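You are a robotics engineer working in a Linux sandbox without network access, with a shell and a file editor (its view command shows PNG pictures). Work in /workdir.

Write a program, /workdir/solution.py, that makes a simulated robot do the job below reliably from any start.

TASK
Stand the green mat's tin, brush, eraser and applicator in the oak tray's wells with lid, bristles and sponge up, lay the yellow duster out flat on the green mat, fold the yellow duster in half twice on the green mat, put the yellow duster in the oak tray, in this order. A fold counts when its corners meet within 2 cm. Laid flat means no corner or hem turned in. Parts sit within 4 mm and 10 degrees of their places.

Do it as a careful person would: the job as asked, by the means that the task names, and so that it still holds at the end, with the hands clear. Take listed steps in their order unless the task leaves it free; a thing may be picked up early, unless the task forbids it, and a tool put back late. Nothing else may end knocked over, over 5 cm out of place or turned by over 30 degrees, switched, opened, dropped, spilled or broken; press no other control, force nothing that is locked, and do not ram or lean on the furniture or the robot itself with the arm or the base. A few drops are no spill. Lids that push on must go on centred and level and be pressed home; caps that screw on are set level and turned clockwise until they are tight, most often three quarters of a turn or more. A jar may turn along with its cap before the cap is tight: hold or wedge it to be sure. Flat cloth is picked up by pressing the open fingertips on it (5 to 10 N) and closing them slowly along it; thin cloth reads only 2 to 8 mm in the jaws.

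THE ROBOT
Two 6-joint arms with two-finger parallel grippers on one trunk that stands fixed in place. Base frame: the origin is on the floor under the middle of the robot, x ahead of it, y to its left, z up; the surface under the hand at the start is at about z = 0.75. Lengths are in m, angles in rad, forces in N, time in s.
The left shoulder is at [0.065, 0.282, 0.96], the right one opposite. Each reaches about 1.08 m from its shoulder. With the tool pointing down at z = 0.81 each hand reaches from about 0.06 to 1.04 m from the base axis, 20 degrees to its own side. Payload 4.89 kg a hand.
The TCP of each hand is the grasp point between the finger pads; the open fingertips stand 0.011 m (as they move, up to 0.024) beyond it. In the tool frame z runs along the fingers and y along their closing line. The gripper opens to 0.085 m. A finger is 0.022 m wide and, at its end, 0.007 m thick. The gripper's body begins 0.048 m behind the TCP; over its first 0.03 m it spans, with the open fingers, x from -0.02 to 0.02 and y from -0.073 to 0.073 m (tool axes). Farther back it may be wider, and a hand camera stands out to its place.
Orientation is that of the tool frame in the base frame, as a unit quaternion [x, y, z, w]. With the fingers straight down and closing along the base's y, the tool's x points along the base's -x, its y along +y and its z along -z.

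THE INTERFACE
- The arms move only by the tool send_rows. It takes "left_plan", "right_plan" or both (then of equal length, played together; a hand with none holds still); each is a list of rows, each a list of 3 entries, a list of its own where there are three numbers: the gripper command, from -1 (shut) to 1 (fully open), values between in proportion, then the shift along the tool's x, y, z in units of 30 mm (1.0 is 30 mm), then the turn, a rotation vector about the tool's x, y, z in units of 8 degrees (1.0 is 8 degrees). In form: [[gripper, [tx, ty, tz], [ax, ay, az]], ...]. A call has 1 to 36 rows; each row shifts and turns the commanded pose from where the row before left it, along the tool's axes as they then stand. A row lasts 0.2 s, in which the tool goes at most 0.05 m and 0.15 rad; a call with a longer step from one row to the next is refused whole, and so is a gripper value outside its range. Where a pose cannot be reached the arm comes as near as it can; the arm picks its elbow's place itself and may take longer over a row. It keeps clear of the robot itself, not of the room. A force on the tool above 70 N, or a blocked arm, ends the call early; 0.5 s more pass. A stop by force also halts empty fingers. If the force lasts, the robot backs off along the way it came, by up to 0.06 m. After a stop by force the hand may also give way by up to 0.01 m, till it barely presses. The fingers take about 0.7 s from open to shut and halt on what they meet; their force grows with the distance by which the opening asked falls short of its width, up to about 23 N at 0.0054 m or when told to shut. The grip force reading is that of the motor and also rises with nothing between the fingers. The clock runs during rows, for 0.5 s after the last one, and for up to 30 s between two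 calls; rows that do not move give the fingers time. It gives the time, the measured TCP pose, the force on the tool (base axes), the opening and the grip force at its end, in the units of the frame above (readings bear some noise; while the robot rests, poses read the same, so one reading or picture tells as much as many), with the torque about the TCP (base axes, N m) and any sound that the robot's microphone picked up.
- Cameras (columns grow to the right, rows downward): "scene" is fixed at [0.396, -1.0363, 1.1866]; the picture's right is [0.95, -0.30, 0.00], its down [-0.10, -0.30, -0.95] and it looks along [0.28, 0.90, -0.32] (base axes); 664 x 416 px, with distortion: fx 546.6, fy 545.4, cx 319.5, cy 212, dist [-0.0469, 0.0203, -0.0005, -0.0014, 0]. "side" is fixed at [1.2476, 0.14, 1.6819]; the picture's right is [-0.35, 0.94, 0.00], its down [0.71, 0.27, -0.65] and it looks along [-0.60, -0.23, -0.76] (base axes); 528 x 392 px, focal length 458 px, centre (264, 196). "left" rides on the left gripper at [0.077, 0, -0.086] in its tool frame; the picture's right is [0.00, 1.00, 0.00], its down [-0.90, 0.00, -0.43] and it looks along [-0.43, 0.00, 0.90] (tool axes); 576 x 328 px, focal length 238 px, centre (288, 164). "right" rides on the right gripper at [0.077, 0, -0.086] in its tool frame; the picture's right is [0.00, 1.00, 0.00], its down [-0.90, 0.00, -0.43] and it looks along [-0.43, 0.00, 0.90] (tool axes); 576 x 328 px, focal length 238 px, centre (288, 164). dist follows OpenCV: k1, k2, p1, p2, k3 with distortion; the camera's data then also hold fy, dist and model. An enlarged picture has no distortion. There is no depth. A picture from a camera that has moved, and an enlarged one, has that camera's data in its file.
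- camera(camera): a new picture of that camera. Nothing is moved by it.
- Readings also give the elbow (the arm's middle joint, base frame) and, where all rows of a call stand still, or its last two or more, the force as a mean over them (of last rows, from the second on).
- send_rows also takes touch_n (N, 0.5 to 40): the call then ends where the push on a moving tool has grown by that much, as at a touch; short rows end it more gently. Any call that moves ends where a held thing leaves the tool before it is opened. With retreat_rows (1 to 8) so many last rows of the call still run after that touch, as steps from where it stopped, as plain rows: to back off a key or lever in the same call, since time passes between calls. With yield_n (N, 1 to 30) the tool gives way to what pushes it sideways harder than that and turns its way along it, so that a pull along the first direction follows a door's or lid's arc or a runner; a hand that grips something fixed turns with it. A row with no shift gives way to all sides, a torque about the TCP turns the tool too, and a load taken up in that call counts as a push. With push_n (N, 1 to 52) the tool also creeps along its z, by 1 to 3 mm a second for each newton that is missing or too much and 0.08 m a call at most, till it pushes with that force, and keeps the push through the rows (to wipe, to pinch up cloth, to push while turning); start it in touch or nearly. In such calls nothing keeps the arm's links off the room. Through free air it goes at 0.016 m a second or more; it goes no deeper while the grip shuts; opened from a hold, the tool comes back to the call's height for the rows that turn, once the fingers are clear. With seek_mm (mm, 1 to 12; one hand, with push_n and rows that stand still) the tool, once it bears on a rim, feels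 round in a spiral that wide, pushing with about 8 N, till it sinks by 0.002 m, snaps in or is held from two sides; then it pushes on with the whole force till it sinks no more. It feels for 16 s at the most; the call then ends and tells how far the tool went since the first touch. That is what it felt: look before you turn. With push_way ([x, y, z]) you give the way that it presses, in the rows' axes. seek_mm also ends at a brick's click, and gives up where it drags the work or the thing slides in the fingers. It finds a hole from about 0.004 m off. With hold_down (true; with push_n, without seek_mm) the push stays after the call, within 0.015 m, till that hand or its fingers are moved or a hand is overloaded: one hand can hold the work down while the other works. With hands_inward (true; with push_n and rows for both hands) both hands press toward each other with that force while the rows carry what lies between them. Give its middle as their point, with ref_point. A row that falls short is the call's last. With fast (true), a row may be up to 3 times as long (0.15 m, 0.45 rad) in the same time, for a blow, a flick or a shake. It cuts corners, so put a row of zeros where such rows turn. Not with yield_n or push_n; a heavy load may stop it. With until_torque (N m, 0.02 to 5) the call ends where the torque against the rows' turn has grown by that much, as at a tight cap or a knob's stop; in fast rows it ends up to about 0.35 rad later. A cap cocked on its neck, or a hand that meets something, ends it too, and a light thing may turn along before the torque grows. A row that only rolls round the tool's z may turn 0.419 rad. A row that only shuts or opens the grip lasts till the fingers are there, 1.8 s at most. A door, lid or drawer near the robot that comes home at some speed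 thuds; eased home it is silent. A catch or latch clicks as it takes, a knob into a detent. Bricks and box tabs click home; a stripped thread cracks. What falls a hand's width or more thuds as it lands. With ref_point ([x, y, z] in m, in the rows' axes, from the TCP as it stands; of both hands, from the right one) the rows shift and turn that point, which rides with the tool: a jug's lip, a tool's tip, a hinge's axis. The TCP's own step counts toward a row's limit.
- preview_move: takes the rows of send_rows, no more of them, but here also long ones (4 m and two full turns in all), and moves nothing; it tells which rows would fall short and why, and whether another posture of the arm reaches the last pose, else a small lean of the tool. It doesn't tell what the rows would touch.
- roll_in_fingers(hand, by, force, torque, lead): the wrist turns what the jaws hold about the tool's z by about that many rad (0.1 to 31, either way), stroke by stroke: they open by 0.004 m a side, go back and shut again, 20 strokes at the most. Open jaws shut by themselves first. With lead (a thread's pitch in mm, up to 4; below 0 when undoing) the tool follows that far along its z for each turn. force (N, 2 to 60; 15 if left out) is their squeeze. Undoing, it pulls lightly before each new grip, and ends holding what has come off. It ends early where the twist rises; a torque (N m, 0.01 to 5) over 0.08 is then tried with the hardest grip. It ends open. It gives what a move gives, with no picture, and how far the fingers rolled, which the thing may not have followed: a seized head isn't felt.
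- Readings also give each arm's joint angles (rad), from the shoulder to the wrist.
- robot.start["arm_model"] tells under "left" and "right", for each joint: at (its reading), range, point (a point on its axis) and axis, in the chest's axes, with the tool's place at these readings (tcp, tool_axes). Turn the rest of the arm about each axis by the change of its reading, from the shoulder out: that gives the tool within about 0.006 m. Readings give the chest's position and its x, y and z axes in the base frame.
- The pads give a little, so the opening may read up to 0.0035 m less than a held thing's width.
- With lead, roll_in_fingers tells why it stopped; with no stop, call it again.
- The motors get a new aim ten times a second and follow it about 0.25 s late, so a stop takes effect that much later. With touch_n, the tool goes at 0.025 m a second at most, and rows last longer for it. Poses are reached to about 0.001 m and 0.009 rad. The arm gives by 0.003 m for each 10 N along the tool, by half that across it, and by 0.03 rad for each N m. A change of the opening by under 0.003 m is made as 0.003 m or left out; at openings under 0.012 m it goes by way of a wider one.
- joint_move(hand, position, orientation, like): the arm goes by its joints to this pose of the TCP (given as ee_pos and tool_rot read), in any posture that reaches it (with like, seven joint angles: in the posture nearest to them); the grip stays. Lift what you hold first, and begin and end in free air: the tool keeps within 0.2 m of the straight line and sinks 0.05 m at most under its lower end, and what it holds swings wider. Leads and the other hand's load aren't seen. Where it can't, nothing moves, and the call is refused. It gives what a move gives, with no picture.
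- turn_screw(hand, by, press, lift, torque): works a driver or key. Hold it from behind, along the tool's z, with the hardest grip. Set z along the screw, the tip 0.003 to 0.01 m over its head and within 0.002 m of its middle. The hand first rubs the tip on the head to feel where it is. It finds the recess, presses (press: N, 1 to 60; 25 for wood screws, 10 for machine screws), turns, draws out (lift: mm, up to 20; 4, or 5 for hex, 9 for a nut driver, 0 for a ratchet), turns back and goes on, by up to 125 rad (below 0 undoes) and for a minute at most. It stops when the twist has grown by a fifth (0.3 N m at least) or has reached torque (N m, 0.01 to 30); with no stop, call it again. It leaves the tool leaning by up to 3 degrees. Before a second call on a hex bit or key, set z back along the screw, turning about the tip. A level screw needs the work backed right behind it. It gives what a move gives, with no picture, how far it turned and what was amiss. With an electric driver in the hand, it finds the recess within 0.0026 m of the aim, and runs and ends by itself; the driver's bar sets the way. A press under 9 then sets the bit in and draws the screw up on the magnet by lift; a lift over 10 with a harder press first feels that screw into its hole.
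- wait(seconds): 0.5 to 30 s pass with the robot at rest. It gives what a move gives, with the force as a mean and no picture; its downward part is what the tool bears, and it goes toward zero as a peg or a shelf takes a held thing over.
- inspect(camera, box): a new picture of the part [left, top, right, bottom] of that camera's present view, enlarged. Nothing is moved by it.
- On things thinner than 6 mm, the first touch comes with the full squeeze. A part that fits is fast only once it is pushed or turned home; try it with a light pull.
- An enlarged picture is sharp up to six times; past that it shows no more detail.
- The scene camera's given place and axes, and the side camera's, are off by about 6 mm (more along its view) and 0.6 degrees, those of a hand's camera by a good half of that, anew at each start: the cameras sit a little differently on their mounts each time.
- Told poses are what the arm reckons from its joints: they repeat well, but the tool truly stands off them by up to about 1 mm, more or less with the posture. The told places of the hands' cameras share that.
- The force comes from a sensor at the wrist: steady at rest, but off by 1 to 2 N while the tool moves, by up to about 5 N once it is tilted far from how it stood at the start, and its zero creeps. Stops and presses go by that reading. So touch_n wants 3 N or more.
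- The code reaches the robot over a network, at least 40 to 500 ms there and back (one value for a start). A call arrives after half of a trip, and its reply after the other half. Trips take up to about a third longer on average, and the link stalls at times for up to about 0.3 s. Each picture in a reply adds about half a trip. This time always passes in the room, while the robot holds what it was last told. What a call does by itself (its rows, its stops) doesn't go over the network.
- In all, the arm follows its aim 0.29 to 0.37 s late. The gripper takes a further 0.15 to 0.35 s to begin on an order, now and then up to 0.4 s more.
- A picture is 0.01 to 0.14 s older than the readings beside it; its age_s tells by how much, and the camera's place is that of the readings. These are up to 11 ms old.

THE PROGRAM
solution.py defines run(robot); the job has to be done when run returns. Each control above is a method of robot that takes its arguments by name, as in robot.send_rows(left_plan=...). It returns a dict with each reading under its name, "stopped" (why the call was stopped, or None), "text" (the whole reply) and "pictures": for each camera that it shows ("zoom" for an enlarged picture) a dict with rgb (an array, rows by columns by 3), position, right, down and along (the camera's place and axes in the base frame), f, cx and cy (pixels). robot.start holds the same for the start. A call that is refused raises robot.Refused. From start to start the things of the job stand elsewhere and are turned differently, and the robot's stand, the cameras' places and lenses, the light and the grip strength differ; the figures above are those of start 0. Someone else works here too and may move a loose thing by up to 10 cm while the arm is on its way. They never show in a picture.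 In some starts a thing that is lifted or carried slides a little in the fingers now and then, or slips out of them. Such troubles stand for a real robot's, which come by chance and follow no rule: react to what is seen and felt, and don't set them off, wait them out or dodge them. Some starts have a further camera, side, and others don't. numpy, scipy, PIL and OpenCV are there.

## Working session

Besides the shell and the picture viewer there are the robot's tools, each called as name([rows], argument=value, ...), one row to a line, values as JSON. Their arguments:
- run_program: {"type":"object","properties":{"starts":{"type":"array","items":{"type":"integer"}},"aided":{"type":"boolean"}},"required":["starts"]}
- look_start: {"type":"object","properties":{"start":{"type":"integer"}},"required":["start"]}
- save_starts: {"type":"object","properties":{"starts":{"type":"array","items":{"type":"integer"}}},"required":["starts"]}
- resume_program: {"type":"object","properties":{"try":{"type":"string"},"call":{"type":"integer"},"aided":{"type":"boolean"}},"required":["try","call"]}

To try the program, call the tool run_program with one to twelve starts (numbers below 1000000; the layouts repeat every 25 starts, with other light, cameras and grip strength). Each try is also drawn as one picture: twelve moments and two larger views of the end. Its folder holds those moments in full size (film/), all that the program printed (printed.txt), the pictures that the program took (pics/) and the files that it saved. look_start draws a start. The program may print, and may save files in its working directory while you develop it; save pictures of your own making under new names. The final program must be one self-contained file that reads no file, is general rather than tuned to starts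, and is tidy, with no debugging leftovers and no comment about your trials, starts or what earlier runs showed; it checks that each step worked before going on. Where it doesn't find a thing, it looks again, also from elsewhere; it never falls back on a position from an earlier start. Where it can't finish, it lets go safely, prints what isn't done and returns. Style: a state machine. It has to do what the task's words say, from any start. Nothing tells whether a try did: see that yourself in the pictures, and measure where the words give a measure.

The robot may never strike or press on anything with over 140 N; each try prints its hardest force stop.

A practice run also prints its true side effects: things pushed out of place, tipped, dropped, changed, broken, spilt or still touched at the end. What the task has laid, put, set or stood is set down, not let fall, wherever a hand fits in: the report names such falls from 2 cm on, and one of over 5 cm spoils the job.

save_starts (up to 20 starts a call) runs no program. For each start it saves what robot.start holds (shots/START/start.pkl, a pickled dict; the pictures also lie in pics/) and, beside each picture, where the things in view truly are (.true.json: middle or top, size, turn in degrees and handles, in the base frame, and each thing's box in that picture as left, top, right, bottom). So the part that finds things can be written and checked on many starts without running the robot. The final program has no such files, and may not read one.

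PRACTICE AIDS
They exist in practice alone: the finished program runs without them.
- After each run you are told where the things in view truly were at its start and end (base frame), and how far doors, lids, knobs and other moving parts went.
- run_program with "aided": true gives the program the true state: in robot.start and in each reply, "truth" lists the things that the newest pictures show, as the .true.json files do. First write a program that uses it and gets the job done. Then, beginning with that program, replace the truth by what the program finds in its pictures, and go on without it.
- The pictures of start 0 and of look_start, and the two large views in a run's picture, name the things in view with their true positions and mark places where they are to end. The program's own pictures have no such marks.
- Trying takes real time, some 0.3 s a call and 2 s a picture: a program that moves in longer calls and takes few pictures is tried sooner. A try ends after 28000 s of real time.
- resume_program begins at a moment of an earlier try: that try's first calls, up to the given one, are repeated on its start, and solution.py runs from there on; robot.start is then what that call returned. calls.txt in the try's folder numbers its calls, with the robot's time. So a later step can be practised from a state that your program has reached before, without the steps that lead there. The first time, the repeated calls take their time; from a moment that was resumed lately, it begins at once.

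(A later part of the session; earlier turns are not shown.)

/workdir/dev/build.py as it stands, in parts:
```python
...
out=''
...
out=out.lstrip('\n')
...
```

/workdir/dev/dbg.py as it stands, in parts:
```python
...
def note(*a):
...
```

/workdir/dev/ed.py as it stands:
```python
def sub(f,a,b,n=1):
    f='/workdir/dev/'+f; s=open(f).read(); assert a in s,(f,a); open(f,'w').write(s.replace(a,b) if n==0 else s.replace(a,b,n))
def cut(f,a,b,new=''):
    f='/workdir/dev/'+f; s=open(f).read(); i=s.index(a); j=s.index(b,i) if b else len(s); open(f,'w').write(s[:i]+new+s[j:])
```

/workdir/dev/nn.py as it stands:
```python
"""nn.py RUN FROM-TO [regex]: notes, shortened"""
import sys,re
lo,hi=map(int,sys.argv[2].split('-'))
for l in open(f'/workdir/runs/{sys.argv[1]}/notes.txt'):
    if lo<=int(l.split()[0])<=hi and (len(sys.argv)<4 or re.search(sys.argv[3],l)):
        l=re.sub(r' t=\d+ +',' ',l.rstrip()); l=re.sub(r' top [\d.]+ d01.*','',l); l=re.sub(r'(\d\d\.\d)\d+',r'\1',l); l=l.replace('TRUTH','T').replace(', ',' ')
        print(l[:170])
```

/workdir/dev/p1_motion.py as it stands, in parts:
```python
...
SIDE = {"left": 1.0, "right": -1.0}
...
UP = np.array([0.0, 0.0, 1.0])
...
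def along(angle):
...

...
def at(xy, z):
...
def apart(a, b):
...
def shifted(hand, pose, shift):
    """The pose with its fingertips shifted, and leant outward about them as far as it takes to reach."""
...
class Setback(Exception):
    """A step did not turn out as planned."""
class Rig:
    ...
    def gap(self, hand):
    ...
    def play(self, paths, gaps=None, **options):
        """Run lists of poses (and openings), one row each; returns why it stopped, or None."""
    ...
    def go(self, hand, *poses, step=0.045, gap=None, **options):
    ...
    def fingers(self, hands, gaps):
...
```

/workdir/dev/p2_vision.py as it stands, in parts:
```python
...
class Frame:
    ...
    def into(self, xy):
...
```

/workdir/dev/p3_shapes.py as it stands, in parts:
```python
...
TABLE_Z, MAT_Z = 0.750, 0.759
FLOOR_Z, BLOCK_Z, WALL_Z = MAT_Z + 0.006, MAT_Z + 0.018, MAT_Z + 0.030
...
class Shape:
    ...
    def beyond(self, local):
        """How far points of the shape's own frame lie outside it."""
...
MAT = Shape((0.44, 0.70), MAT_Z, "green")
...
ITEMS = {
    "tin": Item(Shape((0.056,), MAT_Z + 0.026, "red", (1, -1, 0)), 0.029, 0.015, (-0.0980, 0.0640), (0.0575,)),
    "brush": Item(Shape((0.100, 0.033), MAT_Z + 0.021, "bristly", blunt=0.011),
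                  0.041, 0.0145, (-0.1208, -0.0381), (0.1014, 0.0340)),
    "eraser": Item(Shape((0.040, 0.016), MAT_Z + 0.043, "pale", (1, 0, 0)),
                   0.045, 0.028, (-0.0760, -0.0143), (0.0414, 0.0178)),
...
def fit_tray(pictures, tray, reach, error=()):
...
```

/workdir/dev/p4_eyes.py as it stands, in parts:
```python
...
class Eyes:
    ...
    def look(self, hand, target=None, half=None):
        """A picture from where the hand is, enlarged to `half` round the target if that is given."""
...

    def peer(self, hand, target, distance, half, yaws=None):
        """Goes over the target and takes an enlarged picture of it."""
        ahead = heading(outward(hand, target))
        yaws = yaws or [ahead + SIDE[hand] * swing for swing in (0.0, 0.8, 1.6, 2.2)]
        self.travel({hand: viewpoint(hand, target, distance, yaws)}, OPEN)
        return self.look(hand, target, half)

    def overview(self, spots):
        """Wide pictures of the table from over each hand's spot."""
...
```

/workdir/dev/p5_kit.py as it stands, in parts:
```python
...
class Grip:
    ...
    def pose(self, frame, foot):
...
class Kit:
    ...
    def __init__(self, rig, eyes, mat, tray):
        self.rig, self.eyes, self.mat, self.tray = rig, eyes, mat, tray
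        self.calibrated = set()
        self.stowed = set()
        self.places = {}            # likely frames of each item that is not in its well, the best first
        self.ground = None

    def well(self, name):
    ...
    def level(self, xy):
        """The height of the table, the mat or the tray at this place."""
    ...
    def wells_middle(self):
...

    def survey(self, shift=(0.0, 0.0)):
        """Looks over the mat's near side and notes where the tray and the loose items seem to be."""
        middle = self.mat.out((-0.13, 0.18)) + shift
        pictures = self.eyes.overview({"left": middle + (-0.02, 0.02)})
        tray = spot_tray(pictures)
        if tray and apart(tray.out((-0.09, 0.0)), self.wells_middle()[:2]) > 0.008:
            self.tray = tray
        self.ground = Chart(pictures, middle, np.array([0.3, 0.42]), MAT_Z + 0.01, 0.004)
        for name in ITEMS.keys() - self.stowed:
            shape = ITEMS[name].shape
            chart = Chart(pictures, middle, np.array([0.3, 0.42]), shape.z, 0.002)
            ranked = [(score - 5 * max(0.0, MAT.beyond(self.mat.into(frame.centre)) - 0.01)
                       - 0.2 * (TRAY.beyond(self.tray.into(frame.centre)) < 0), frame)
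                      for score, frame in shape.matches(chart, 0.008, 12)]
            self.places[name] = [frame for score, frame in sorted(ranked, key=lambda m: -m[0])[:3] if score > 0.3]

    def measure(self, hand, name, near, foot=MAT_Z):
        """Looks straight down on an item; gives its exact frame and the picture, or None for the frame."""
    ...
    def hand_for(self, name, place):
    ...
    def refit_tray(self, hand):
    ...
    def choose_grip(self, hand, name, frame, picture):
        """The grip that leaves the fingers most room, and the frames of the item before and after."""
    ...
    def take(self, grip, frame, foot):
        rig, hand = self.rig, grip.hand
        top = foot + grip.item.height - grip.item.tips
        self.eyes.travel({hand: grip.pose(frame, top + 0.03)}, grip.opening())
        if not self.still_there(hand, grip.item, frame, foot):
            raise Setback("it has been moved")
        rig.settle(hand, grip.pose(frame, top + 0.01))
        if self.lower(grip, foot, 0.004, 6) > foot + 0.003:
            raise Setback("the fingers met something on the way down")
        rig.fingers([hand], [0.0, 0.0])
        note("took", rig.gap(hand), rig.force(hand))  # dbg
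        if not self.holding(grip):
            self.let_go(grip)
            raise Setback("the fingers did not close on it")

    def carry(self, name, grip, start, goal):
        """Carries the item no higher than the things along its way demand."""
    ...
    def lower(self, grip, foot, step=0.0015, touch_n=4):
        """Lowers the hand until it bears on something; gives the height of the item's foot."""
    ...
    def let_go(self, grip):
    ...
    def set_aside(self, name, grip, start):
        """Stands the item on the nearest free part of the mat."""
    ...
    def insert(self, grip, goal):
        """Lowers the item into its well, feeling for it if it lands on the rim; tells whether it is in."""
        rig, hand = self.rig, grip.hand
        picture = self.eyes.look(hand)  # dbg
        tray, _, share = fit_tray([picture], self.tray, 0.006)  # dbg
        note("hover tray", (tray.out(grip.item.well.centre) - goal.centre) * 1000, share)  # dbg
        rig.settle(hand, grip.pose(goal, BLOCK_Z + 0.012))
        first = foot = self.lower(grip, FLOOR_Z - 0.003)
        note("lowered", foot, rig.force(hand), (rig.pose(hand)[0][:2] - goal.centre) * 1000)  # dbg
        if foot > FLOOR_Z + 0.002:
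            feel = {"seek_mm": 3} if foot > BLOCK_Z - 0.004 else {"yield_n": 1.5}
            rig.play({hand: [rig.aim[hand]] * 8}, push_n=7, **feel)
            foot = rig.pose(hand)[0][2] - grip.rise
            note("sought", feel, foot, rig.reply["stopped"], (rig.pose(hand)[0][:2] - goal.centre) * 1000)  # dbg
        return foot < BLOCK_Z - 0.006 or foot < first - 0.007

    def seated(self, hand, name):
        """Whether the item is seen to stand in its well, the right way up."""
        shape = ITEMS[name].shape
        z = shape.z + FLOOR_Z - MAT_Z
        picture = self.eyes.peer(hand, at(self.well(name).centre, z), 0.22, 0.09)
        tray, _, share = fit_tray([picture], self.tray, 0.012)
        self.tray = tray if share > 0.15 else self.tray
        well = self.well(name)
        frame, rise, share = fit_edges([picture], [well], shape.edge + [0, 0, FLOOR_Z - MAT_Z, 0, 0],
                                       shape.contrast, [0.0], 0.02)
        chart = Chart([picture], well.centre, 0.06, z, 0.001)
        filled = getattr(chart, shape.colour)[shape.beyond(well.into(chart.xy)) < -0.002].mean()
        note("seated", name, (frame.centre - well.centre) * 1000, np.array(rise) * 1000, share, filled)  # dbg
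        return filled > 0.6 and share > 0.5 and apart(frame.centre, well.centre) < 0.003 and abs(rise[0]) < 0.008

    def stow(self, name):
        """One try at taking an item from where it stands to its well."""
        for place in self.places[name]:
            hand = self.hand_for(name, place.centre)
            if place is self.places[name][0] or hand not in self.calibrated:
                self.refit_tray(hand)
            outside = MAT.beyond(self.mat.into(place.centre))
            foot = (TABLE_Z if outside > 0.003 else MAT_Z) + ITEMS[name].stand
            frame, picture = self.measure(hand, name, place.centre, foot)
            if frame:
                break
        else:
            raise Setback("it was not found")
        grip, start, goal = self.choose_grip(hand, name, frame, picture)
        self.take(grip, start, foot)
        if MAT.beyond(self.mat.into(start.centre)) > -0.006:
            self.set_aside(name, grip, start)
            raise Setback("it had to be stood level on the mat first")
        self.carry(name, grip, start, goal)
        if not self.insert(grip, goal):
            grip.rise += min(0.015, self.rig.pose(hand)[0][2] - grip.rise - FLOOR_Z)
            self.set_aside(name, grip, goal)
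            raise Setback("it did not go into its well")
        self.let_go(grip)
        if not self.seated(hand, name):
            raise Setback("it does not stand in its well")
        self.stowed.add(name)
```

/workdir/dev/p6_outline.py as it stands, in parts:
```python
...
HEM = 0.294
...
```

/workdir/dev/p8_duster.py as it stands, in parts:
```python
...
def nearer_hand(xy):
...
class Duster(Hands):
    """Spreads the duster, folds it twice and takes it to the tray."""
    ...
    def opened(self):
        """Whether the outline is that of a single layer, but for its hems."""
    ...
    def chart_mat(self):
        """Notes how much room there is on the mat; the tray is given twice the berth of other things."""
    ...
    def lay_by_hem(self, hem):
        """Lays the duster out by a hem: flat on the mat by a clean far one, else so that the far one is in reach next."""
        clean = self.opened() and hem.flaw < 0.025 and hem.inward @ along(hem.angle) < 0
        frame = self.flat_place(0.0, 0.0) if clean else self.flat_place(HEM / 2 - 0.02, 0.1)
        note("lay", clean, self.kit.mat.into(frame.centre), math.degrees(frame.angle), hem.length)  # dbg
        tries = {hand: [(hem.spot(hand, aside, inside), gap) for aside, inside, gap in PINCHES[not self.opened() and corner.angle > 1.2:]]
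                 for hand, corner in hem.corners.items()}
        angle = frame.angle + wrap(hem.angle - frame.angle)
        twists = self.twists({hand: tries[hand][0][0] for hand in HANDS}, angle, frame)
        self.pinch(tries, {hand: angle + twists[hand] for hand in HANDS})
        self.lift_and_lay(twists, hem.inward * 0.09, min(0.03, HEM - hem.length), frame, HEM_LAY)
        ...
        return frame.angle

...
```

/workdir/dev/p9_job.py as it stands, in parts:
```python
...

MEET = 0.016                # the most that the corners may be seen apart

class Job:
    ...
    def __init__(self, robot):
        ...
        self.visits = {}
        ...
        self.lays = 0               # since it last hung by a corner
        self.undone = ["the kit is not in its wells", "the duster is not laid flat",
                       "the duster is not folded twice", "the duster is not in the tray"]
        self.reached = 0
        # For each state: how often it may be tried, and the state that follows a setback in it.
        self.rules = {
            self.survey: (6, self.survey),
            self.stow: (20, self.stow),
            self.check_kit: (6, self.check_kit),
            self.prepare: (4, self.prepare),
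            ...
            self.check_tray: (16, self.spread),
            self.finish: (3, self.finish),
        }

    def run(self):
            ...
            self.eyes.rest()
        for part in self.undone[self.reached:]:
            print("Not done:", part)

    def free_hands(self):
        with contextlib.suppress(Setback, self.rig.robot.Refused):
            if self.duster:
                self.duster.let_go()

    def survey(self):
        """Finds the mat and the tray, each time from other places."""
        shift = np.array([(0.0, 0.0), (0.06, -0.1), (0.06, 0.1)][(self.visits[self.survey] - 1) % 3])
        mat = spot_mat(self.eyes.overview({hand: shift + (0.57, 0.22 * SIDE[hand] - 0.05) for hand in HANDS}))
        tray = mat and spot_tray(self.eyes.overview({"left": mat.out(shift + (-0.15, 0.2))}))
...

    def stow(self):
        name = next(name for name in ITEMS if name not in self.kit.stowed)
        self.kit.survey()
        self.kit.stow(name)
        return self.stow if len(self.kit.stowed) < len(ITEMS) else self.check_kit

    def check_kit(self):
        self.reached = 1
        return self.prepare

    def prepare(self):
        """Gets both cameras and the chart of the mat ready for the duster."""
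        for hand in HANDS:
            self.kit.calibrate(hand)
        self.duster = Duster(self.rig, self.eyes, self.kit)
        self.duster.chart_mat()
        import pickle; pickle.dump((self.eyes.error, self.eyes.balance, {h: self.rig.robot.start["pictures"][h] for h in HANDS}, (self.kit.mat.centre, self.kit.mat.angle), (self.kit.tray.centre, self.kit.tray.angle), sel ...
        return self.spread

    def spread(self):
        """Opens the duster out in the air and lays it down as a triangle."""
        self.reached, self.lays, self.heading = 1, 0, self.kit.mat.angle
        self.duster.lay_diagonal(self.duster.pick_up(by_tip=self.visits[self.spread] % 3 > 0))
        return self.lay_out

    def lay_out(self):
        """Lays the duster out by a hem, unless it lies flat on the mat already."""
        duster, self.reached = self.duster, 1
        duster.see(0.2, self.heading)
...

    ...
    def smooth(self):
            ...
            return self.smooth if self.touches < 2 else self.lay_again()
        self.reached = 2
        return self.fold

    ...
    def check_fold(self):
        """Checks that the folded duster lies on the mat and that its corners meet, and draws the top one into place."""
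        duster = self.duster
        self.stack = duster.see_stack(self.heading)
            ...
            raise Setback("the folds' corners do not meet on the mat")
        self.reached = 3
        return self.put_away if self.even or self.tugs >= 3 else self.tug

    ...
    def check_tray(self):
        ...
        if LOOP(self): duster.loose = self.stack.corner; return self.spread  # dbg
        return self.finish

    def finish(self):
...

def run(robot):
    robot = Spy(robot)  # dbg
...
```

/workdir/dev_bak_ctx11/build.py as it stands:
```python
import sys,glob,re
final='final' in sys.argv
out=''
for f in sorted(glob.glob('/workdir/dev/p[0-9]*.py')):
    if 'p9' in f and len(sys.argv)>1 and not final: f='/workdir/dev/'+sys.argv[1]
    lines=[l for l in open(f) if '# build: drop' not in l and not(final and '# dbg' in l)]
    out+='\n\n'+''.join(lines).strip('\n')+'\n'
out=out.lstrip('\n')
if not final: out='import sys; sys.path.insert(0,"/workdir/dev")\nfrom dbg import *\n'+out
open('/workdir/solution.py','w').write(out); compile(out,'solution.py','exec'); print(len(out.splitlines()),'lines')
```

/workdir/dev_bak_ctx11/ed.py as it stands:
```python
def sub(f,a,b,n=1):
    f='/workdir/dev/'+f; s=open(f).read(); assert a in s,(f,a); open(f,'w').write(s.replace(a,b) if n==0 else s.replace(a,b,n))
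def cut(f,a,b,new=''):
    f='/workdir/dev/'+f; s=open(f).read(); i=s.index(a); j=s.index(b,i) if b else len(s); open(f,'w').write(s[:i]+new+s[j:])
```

View /tmp/m.png

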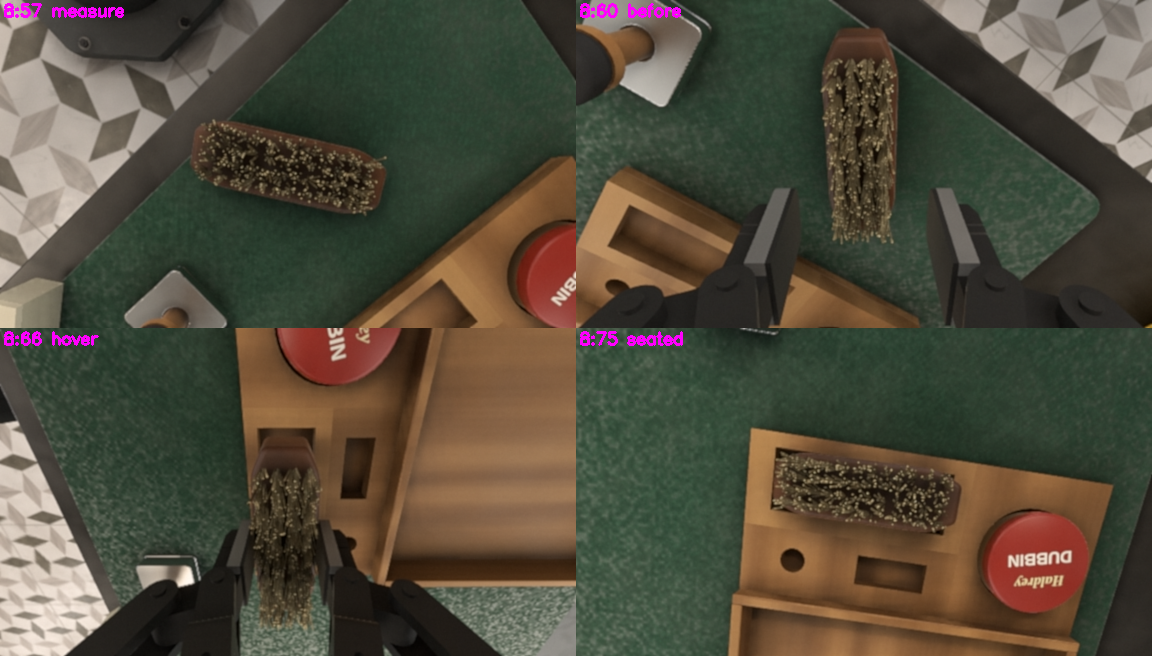

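```bash
cd /workdir/dev && cat > /tmp/ed2.py <<'E'
from ed import *
sub('p5_kit.py','''        picture = self.eyes.look(hand)  # dbg
        tray, _, share = fit_tray([picture], self.tray, 0.006)  # dbg
        note("hover tray", (tray.out(grip.item.well.centre) - goal.centre) * 1000, share)  # dbg
''','')
sub('p5_kit.py','''        return foot < BLOCK_Z - 0.006 or foot < first - 0.007
''','''        if FLOOR_Z + 0.003 < foot < BLOCK_Z - 0.003 and not grip.item.shape.round:
            p, rot = rig.aim[hand]
            rig.play({hand: [(p + at(goal.axes[0] * mm / 1000, 0), rot) for mm in (1, 2, 3, 3, 1, -1, -2, -3, -3, -1, 0, 0)]}, push_n=5)
            foot = rig.pose(hand)[0][2] - grip.rise
            note("rocked", foot, rig.reply["stopped"], (rig.pose(hand)[0][:2] - goal.centre) * 1000)  # dbg
        return foot < BLOCK_Z - 0.006 or foot < first - 0.007
''')
sub('p5_kit.py','''        """Lowers the item into its well, feeling for it if it lands on the rim; tells whether it is in."""''',
'''        """Lowers the item into its well, feeling for it if all or one end lands on the rim; tells whether it is in."""''')
cut('p5_kit.py','    def stow(self, name):',None,'''    def find(self, name):
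        """Looks closely at the item's likely places; gives the hand, its frame, the height of its foot and the picture."""
        item, well, refitted = ITEMS[name], self.well(name), set()
        for place in self.places[name] + [well]:
            hand = self.hand_for(name, place.centre)
            if hand not in refitted:
                self.refit_tray(hand)
                refitted.add(hand)
            foot = self.level(place.centre)
            foot = FLOOR_Z + 0.005 if apart(place.centre, well.centre) < 0.012 else foot + item.stand * (foot == MAT_Z)
            frame, picture = self.measure(hand, name, place.centre, foot)
            if frame:
                return hand, frame, foot, picture
        raise Setback(f"the {name} was not found")

    def stow(self, name):
        """One try at taking an item from where it stands to its well."""
        hand, frame, foot, picture = self.find(name)
        askew = apart(frame.centre, self.well(name).centre) < 0.012
        if askew and self.seated(hand, name):
            return
        grip, start, goal = self.choose_grip(hand, name, frame, picture)
        self.take(grip, start, foot)
        if not ITEMS[name].stand and (askew or MAT.beyond(self.mat.into(start.centre)) > -0.006):
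            self.set_aside(name, grip, start)
            raise Setback(f"the {name} had to be stood level on the mat first")
        self.carry(name, grip, start, goal)
        if not self.insert(grip, goal):
            grip.rise += min(0.015, self.rig.pose(hand)[0][2] - grip.rise - FLOOR_Z)
            self.set_aside(name, grip, goal)
            raise Setback(f"the {name} did not go into its well")
        self.let_go(grip)
        if not self.seated(hand, name):
            raise Setback(f"the {name} does not stand in its well")
''')
sub('p5_kit.py','''        rig.fingers([hand], [0.0, 0.0])
        note("took"''','''        rig.fingers([hand], [0.0, 0.0])
        self.grip = grip
        note("took"''')
sub('p5_kit.py','''        rig, hand = self.rig, grip.hand
        rig.fingers([hand], [max(rig.gap(hand), grip.width) + 0.008] * 2)
        p, rot = rig.aim[hand]
        rig.go(hand, (p + 0.06 * UP, rot), step=0.015)
''','''        rig, hand, self.grip = self.rig, grip.hand, None
        rig.fingers([hand], [max(rig.gap(hand), grip.width) + 0.008] * 2)
        rig.go(hand, shifted(hand, rig.aim[hand], 0.06 * UP), step=0.015)

    def put_down(self):
        """Stands whatever item is in hand on what lies below it."""
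        if self.grip and self.rig.gap(self.grip.hand) > 0.004:
            self.lower(self.grip, TABLE_Z)
            self.let_go(self.grip)
        self.grip = None
''')
sub('p5_kit.py','''        self.ground = None
''','''        self.ground = None          # a chart of the mat's near side
        self.grip = None            # on the item that is in hand
''')
sub('p5_kit.py','''    def survey(self, shift=(0.0, 0.0)):
        """Looks over the mat's near side and notes where the tray and the loose items seem to be."""
        middle = self.mat.out((-0.13, 0.18)) + shift
        pictures = self.eyes.overview({"left": middle + (-0.02, 0.02)})''','''    def survey(self, shift):
        """Looks over the mat's near side and notes where the tray and the loose items seem to be."""
        middle = self.mat.out((-0.13, 0.18)) + shift
        pictures = self.eyes.overview({"left": middle + (-0.02, 0.02)})''')
sub('p9_job.py','''MEET = 0.016 ''','''SHIFTS = np.array([(0.0, 0.0), (0.06, -0.1), (0.06, 0.1)])      # of the places to look from, try by try
MEET = 0.016 ''')
sub('p9_job.py','''        shift = np.array([(0.0, 0.0), (0.06, -0.1), (0.06, 0.1)][(self.visits[self.survey] - 1) % 3])
''','''        shift = SHIFTS[(self.visits[self.survey] - 1) % 3]
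''')
cut('p9_job.py','    def stow(self):','    def prepare(self):','''    def stow(self):
        """Stands the next item in its well."""
        name = next(name for name in ITEMS if name not in self.kit.stowed)
        self.tries[name] += 1
        if self.tries[name] > 9:
            return None
        self.kit.survey(SHIFTS[max(0, self.tries[name] - 2) % 3])
        self.kit.stow(name)
        self.kit.stowed.add(name)
        return self.stow if len(self.kit.stowed) < len(ITEMS) else self.check_kit

    def check_kit(self):
        """Checks that all items still stand in their wells."""
        kit, hand = self.kit, nearer_hand(self.kit.wells_middle()[:2])
        kit.refit_tray(hand)
        kit.stowed = {name for name in ITEMS if kit.seated(hand, name) or kit.seated(hand, name, 0.9)}
        self.done[0] = len(kit.stowed) == len(ITEMS)
        if not self.done[0]:
            return self.stow
        if not self.duster:
            return self.prepare
        return None if all(self.done) else self.spread

''')
sub('p5_kit.py','''    def seated(self, hand, name):
        """Whether the item is seen to stand in its well, the right way up."""
        shape = ITEMS[name].shape
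        z = shape.z + FLOOR_Z - MAT_Z
        picture = self.eyes.peer(hand, at(self.well(name).centre, z), 0.22, 0.09)
''','''    def seated(self, hand, name, swing=0.0):
        """Whether the item is seen to stand in its well, the right way up, by a camera that is turned by `swing`."""
        shape, spot = ITEMS[name].shape, self.well(name).centre
        z = shape.z + FLOOR_Z - MAT_Z
        picture = self.eyes.peer(hand, at(spot, z), 0.22, 0.09, swing=swing)
''')
sub('p4_eyes.py','''    def peer(self, hand, target, distance, half, yaws=None):''','''    def peer(self, hand, target, distance, half, yaws=None, swing=0.0):''')
sub('p4_eyes.py','''[ahead + SIDE[hand] * swing for swing in (0.0, 0.8, 1.6, 2.2)]''','''[ahead + SIDE[hand] * (extra + swing) for extra in (0.0, 0.8, 1.6, 2.2)]''')
cut('p9_job.py','        self.undone = [','        # For each state','''        self.tries = dict.fromkeys(ITEMS, 0)
        self.done = [False] * len(STEPS)
''')
sub('p9_job.py','SHIFTS = ','''STEPS = ("the kit in its wells", "the duster laid flat", "the duster folded twice", "the duster in the tray")
SHIFTS = ''')
sub('p9_job.py','''        for part in self.undone[self.reached:]:
            print("Not done:", part)''','''        for step, done in zip(STEPS, self.done):
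            if not done:
                print("Not done:", step)''')
sub('p9_job.py','''            if self.duster:
                self.duster.let_go()''','''            if self.kit and self.kit.grip:
                self.kit.put_down()
            elif self.duster:
                self.duster.let_go()''')
sub('p9_job.py','self.reached, self.lays, self.heading = 1, 0, self.kit.mat.angle','self.done[1:], self.lays, self.heading = [False] * 3, 0, self.kit.mat.angle')
sub('p9_job.py','duster, self.reached = self.duster, 1','duster = self.duster')
sub('p9_job.py','self.reached = 2','self.done[1] = True')
sub('p9_job.py','self.reached = 3','self.done[2] = True')
cut('p9_job.py','        return self.finish\n','def run(robot)','''        self.done[3] = True
        return self.check_kit


''')
sub('p9_job.py','''            self.finish: (3, self.finish),
''','')
sub('p9_job.py','self.stow: (20, self.stow)','self.stow: (30, self.stow)')
sub('p9_job.py','self.check_kit: (6, self.check_kit)','self.check_kit: (8, self.check_kit)')
sub('p9_job.py','''        self.duster = Duster(self.rig, self.eyes, self.kit)
        self.duster.chart_mat()
''','''        duster = Duster(self.rig, self.eyes, self.kit)
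        duster.chart_mat()
        self.duster = duster
''')
sub('rj.txt',"job.first=getattr(job,first);","job.done[:2]=True,True; job.first=getattr(job,first);")
E
PYTHONPATH=.:$PYTHONPATH python3 /tmp/ed2.py && cat > queue <<'E'
('038_start20','check_fold',230,'d.place=np.array([.70,-.367]); globals()["LOOP"]=lambda j:note("WHOLE JOB DONE")')
E
python3 build.py resume
```

```text
1934 lines
```

resume_program(try="055_start20", call=182, aided=true)

```text
start 20: the program ran to its end; ended at 652 s after 160 calls; force stops 0; side effects: none; picture: runs/083_start20/film.png
truly, at the start (base frame, m): red dubbin tin middle [0.654, 0.109, 0.773], turned -142.0 degrees; goat-hair buffing brush middle [0.611, -0.043, 0.779], turned -93.0 degrees; sponge-tipped applicator middle [0.642, -0.142, 0.794], turned -90.0 degrees; suede eraser middle [0.589, -0.167, 0.781], turned -71.0 degrees; yellow duster middle [0.697, 0.272, 0.767], its own corners [[0.594, 0.292, 0.767], [0.609, 0.218, 0.76], [0.791, 0.275, 0.751], [0.755, 0.376, 0.759]], 28% lying open; green mat top [0.8, -0.36, 0.759], turned 180.0 degrees; oak tray top [0.908, -0.025, 0.765], turned 180.0 degrees; green mat middle [0.8, -0.24, 0.754], turned -90.0 degrees; steel applicator holder middle [0.642, -0.142, 0.766], turned -90.0 degrees; canvas white lid middle [0.9, 0.26, 0.764], turned -105.0 degrees; canvas white tin middle [0.9, 0.26, 0.758], turned -105.0 degrees; oak valet tray middle [0.862, -0.025, 0.774], turned -90.0 degrees; black polish dauber middle [0.912, 0.38, 0.764], turned 10.0 degrees; black polish lid middle [0.91, 0.16, 0.764], turned -80.0 degrees; black polish tin middle [0.91, 0.16, 0.758], turned -80.0 degrees; white-bristled dauber middle [0.913, 0.44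, 0.764], turned 5.0 degrees
truly, at the end (base frame, m): red dubbin tin middle [0.765, 0.038, 0.779], turned -117.0 degrees; goat-hair buffing brush middle [0.741, -0.063, 0.785], turned -90.0 degrees; sponge-tipped applicator middle [0.642, -0.142, 0.794], turned -90.0 degrees; suede eraser middle [0.786, -0.039, 0.787], turned -90.0 degrees; yellow duster middle [0.92, -0.027, 0.768], its own corners [[0.992, -0.093, 0.77], [0.994, -0.091, 0.766], [0.992, -0.089, 0.766], [0.99, -0.089, 0.777]], 26% lying open; green mat top [0.8, -0.36, 0.759], turned 180.0 degrees; oak tray top [0.908, -0.025, 0.765], turned 180.0 degrees
Not done: the kit in its wells
```

```bash
cd /workdir/dev; ./py nn.py 083_start20 0-75 | cut -c1-150; grep -c . ../runs/083_start20/notes.txt; grep -E "STATE|SETBACK" ../runs/083_start20/notes.txt | tr '\n' ';'
```

```text
0 STATE check_fold
3 box [0.7022 -0.3669] 1.489 [151.4 148.4] corners [[-1.087 -6.016] [-2.073 -0.7184] [-2.258 0.3838] [-1.649 -2.371]] fill 0.9997
4 T box [[630 -437 763] [635 -442 760] [634 -441 760] [639 -438 768]] open 0.26
7 steps [[7 149]]
7 steps [[4 184]]
7 loose [8.45 4.2] 5.985 [151.4 148.4] 9.436
8 T loose [[630 -437 763] [635 -442 760] [634 -441 760] [639 -438 768]] open 0.26
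8 STATE tug
17 fold pinched right 0.0033 [0.7407 -0.366 0.7703]
17 sled right -1.571 0.1692 [0.03847 -7.473e-05]
18 T pinched [[622 -439 761] [632 -442 760] [633 -441 759] [627 -438 766]] open 0.23
21 STATE check_fold
24 box [0.7199 -0.3667] 2.583 [149.7 147.8] corners [[-1.899 -4.85] [-1.068 -1.378] [0.3152 -0.407] [-1.464 -2.27]] fill 1.001
25 T box [[651 -439 763] [658 -443 760] [659 -442 760] [657 -438 768]] open 0.26
28 steps [[5 167]]
28 steps [[5 227]]
28 loose [6.025 4.8] 5.407 [149.7 147.8] 8.11
29 T loose [[651 -439 763] [658 -443 760] [659 -442 760] [657 -438 768]] open 0.26
29 STATE put_away
32 tray left [861.7 -26.3] -0.001569 0.5634
41 fold pinched right 0.0033 [0.7574 -0.3645 0.7698]
41 sled right -1.571 0.1692 [0.03752 0.0004802]
42 T pinched [[644 -440 761] [653 -443 761] [658 -442 759] [648 -439 767]] open 0.23
45 T in [[992 -93 770] [994 -91 766] [992 -89 766] [990 -89 777]] open 0.24
47 STATE check_tray
50 box [0.9172 -0.02456] 92.8 [149.1 149.9] corners [[-2.954 -3.215] [-0.7411 -1.404] [-2.209 -1.096] [-1.376 -1.718]] fill 0.9987
51 T box [[992 -93 770] [994 -91 766] [992 -89 766] [990 -89 777]] open 0.26
55 steps []
55 steps [[5 860]]
55 loose [0 5.1] 4.605 [149.1 149.9] 6.908
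56 T loose [[992 -93 770] [994 -91 766] [992 -89 766] [990 -89 777]] open 0.26
56 WHOLE JOB DONE
56 STATE check_kit
59 tray right [861.5 -25.1] -0.0002945 0.5634
62 seated tin [0 0] [0] 0 0
65 seated tin [0 0] [0] 0 0
68 seated brush [-0.02989 -1.523] [1.914] 0.8788 0.2804
71 seated brush [-0.08045 -1.572] [2.298] 0.8788 0.2758
74 seated eraser [0 0] [0] 0 0
67
0 t=370 STATE check_fold;8 t=376 STATE tug;21 t=404 STATE check_fold;29 t=412 STATE put_away;47 t=456 STATE check_tray;56 t=474 STATE check_kit;83 t=508 STATE stow;108 t=551 STATE stow;133 t=599 STATE stow;158 t=646 STATE stow;
```

```bash
cd /workdir/dev && ./py pb.py 4 400 082_start4:box:190-600 && ./py nn.py 082_start4 190-500 "hem|lay |box \[\[|stretch" | cut -c1-125 | head -70
```

```text
196 T box [[908 -329 760] [645 -268 764] [892 -412 760] [808 -599 769]] open 0.53
196 hem 0.0543 0.3059 0.9 [0.8874 -0.3381] [0.7634 -0.589] [-0.8966 0.4428]
196 hem 0.04765 0.2742 0.12 [0.6482 -0.2919] [0.8907 -0.3449] [-0.2137 -0.9769]
196 lay False [-0.1106 -0.13] 25 0.2742
204 stretch 0.1298 0.1243
213 T box [[699 -597 763] [567 -350 745] [816 -306 763] [909 -482 762]] open 0.78
213 hem 0.04386 0.2656 0.9 [0.8895 -0.4776] [0.6802 -0.5941] [-0.4865 0.8737]
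213 hem 0.06596 0.2417 0.54 [0.7924 -0.2866] [0.8889 -0.4794] [-0.8942 -0.4477]
213 hem 0.09904 0.2438 0.9 [0.5898 -0.3648] [0.7932 -0.2869] [0.3576 -0.9339]
213 hem 0.04779 0.2783 0.21 [0.5911 -0.3619] [0.6852 -0.5959] [0.9278 0.373]
213 lay False [-0.1106 -0.13] 25 0.2417
221 stretch 0.1178 0.1057
230 T box [[918 -469 762] [797 -239 760] [609 -403 709] [657 -573 770]] open 0.82
230 hem 0.04421 0.2678 0.39 [0.7813 -0.2558] [0.8976 -0.4678] [-0.8767 -0.4811]
230 lay False [-0.1106 -0.13] 25 0.2678
238 stretch 0.1314 0.1217
247 T box [[704 -586 763] [581 -342 732] [810 -281 761] [906 -453 769]] open 0.78
247 hem 0.0607 0.2603 0.9 [0.8879 -0.4516] [0.6913 -0.5791] [-0.5441 0.839]
247 hem 0.07699 0.2404 0.45 [0.7862 -0.2638] [0.8876 -0.4527] [-0.881 -0.4732]
247 hem 0.1017 0.2356 0.9 [0.7885 -0.2646] [0.6019 -0.3601] [0.4557 -0.8901]
247 hem 0.06768 0.2676 0.21 [0.6024 -0.3587] [0.6973 -0.5809] [0.9197 0.3926]
247 lay False [-0.1106 -0.13] 25 0.2404
255 stretch 0.1172 0.1068
264 T box [[924 -481 760] [823 -304 767] [601 -386 698] [660 -583 768]] open 0.81
264 hem 0.08701 0.2272 0.72 [0.8161 -0.296] [0.903 -0.4774] [-0.9019 -0.432]
264 hem 0.08217 0.2496 0.9 [0.6095 -0.3788] [0.8174 -0.2965] [0.3682 -0.9298]
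290 stretch 0.19 0.19
291 T stretched [[908 -557 1144] [830 -374 1013] [756 -190 1149] [826 -377 994]] open 0.13
299 T box [[817 -600 786] [868 -376 764] [638 -254 768] [887 -368 768]] open 0.5
341 stretch 0.1771 0.1771
342 T stretched [[782 -225 1131] [863 -367 979] [920 -580 1149] [826 -389 1022]] open 0.18
353 T box [[652 -258 768] [903 -365 774] [809 -623 772] [838 -393 769]] open 0.54
353 hem 0.04099 0.2824 0.9 [0.8878 -0.3731] [0.7976 -0.6131] [-0.9362 0.3515]
353 hem 0.04729 0.2767 0.09 [0.6564 -0.2807] [0.8887 -0.3752] [-0.3769 -0.9263]
353 lay False [-0.1106 -0.13] 25 0.2767
361 stretch 0.1309 0.1278
370 T box [[586 -334 737] [705 -588 771] [910 -493 762] [754 -261 769]] open 0.78
370 hem 0.04879 0.2545 0.9 [0.8909 -0.4871] [0.687 -0.5902] [-0.4511 0.8925]
370 hem 0.04937 0.2807 0.21 [0.6084 -0.3517] [0.6921 -0.5922] [0.9444 0.3287]
403 stretch 0.1843 0.1843
404 T stretched [[799 -366 993] [906 -544 1147] [855 -415 964] [774 -228 1132]] open 0.24
415 T box [[836 -357 760] [773 -596 777] [927 -408 760] [679 -268 769]] open 0.55
415 hem 0.06476 0.2739 0.3 [0.6625 -0.3353] [0.7561 -0.5649] [0.9259 0.3777]
415 hem 0.05905 0.2476 0.9 [0.9057 -0.4143] [0.7892 -0.6028] [-0.8508 0.5255]
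415 hem 0.05033 0.2709 0.24 [0.6981 -0.288] [0.9063 -0.417] [-0.5266 -0.8501]
415 lay False [-0.1106 -0.13] 25 0.2709
423 stretch 0.1272 0.1202
432 T box [[772 -233 764] [884 -467 764] [702 -593 760] [584 -333 731]] open 0.8
432 hem 0.08775 0.2301 0.9 [0.8617 -0.4911] [0.6824 -0.5886] [-0.4778 0.8784]
432 hem 0.05581 0.284 0.33 [0.7637 -0.2529] [0.8615 -0.4917] [-0.9255 -0.3787]
432 hem 0.06249 0.3015 0.18 [0.6269 -0.3237] [0.6898 -0.5919] [0.9736 0.2281]
432 lay False [-0.1106 -0.13] 25 0.284
440 stretch 0.1314 0.1314
449 T box [[583 -340 720] [700 -576 774] [910 -520 760] [807 -261 769]] open 0.86
449 hem 0.05616 0.2503 0.9 [0.6846 -0.5958] [0.8923 -0.5111] [-0.3774 0.926]
449 hem 0.04962 0.2768 0.57 [0.8003 -0.2797] [0.8913 -0.5134] [-0.9319 -0.3626]
449 lay False [-0.1106 -0.13] 25 0.2768
457 stretch 0.1298 0.1298
466 T box [[790 -225 760] [913 -475 774] [678 -615 773] [595 -364 694]] open 0.93
466 hem 0.04437 0.281 0.9 [0.8985 -0.4737] [0.677 -0.6001] [-0.4956 0.8685]
466 hem 0.03829 0.2826 0.36 [0.7817 -0.2468] [0.898 -0.4755] [-0.8914 -0.4532]
466 hem 0.05651 0.2951 0.21 [0.622 -0.3417] [0.6847 -0.6034] [0.9724 0.2332]
466 lay False [-0.1106 -0.13] 25 0.2826
474 stretch 0.1296 0.1296
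483 T box [[580 -349 700] [666 -606 766] [934 -499 760] [803 -240 765]] open 0.96
483 hem 0.01941 0.2823 0.9 [0.681 -0.5989] [0.9141 -0.4922] [-0.4161 0.9093]
483 hem 0.0308 0.2874 0.48 [0.7982 -0.2605] [0.913 -0.4954] [-0.8985 -0.439]
483 hem 0.06334 0.2966 0.21 [0.6247 -0.3385] [0.687 -0.6018] [0.9731 0.2305]
483 lay False [-0.1106 -0.13] 25 0.2874
491 stretch 0.13 0.13
```

View /tmp/m.png

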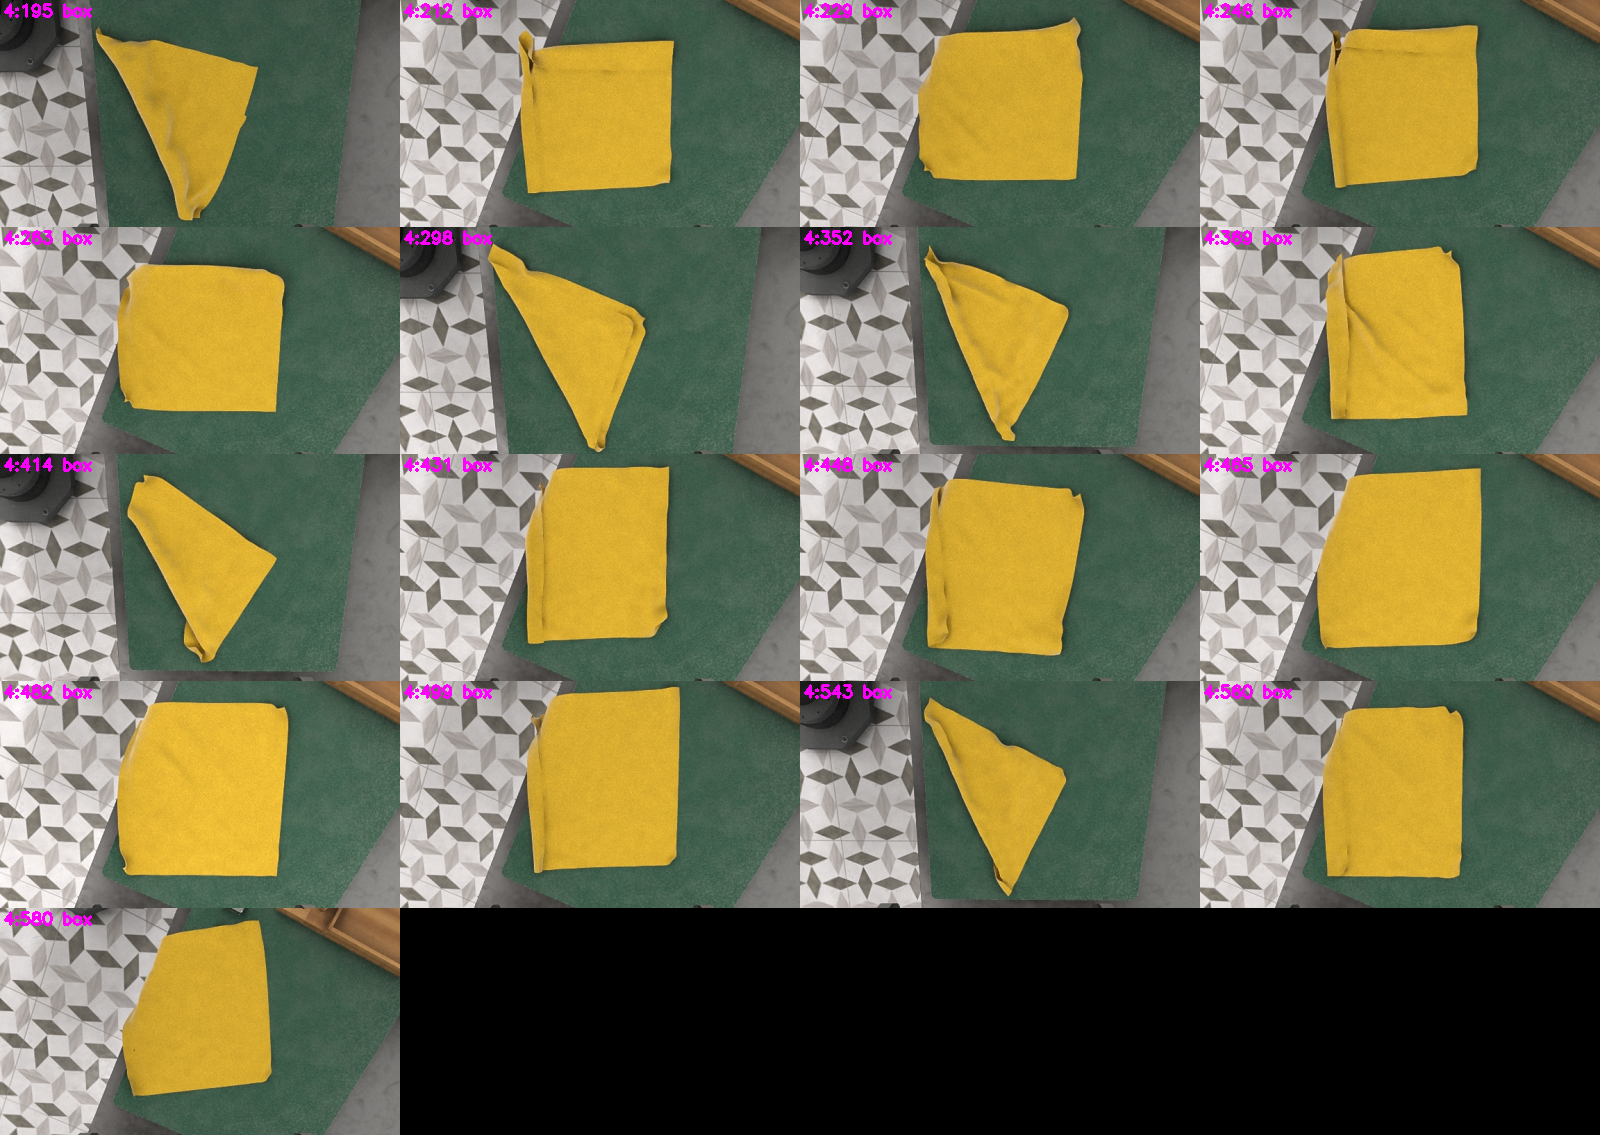

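```bash
cd /workdir/dev && cat > /tmp/ed3.py <<'E'
from ed import *
sub('p8_duster.py','''        clean = self.opened() and hem.flaw < 0.025 and hem.inward @ along(hem.angle) < 0
''','''        allowed = 0.035 if self.outline.area > 0.88 * HEM ** 2 else 0.025
        clean = self.opened() and hem.flaw < allowed and hem.inward @ along(hem.angle) < 0
''')
E
PYTHONPATH=.:$PYTHONPATH python3 /tmp/ed3.py && python3 build.py
```

```text
1923 lines
```

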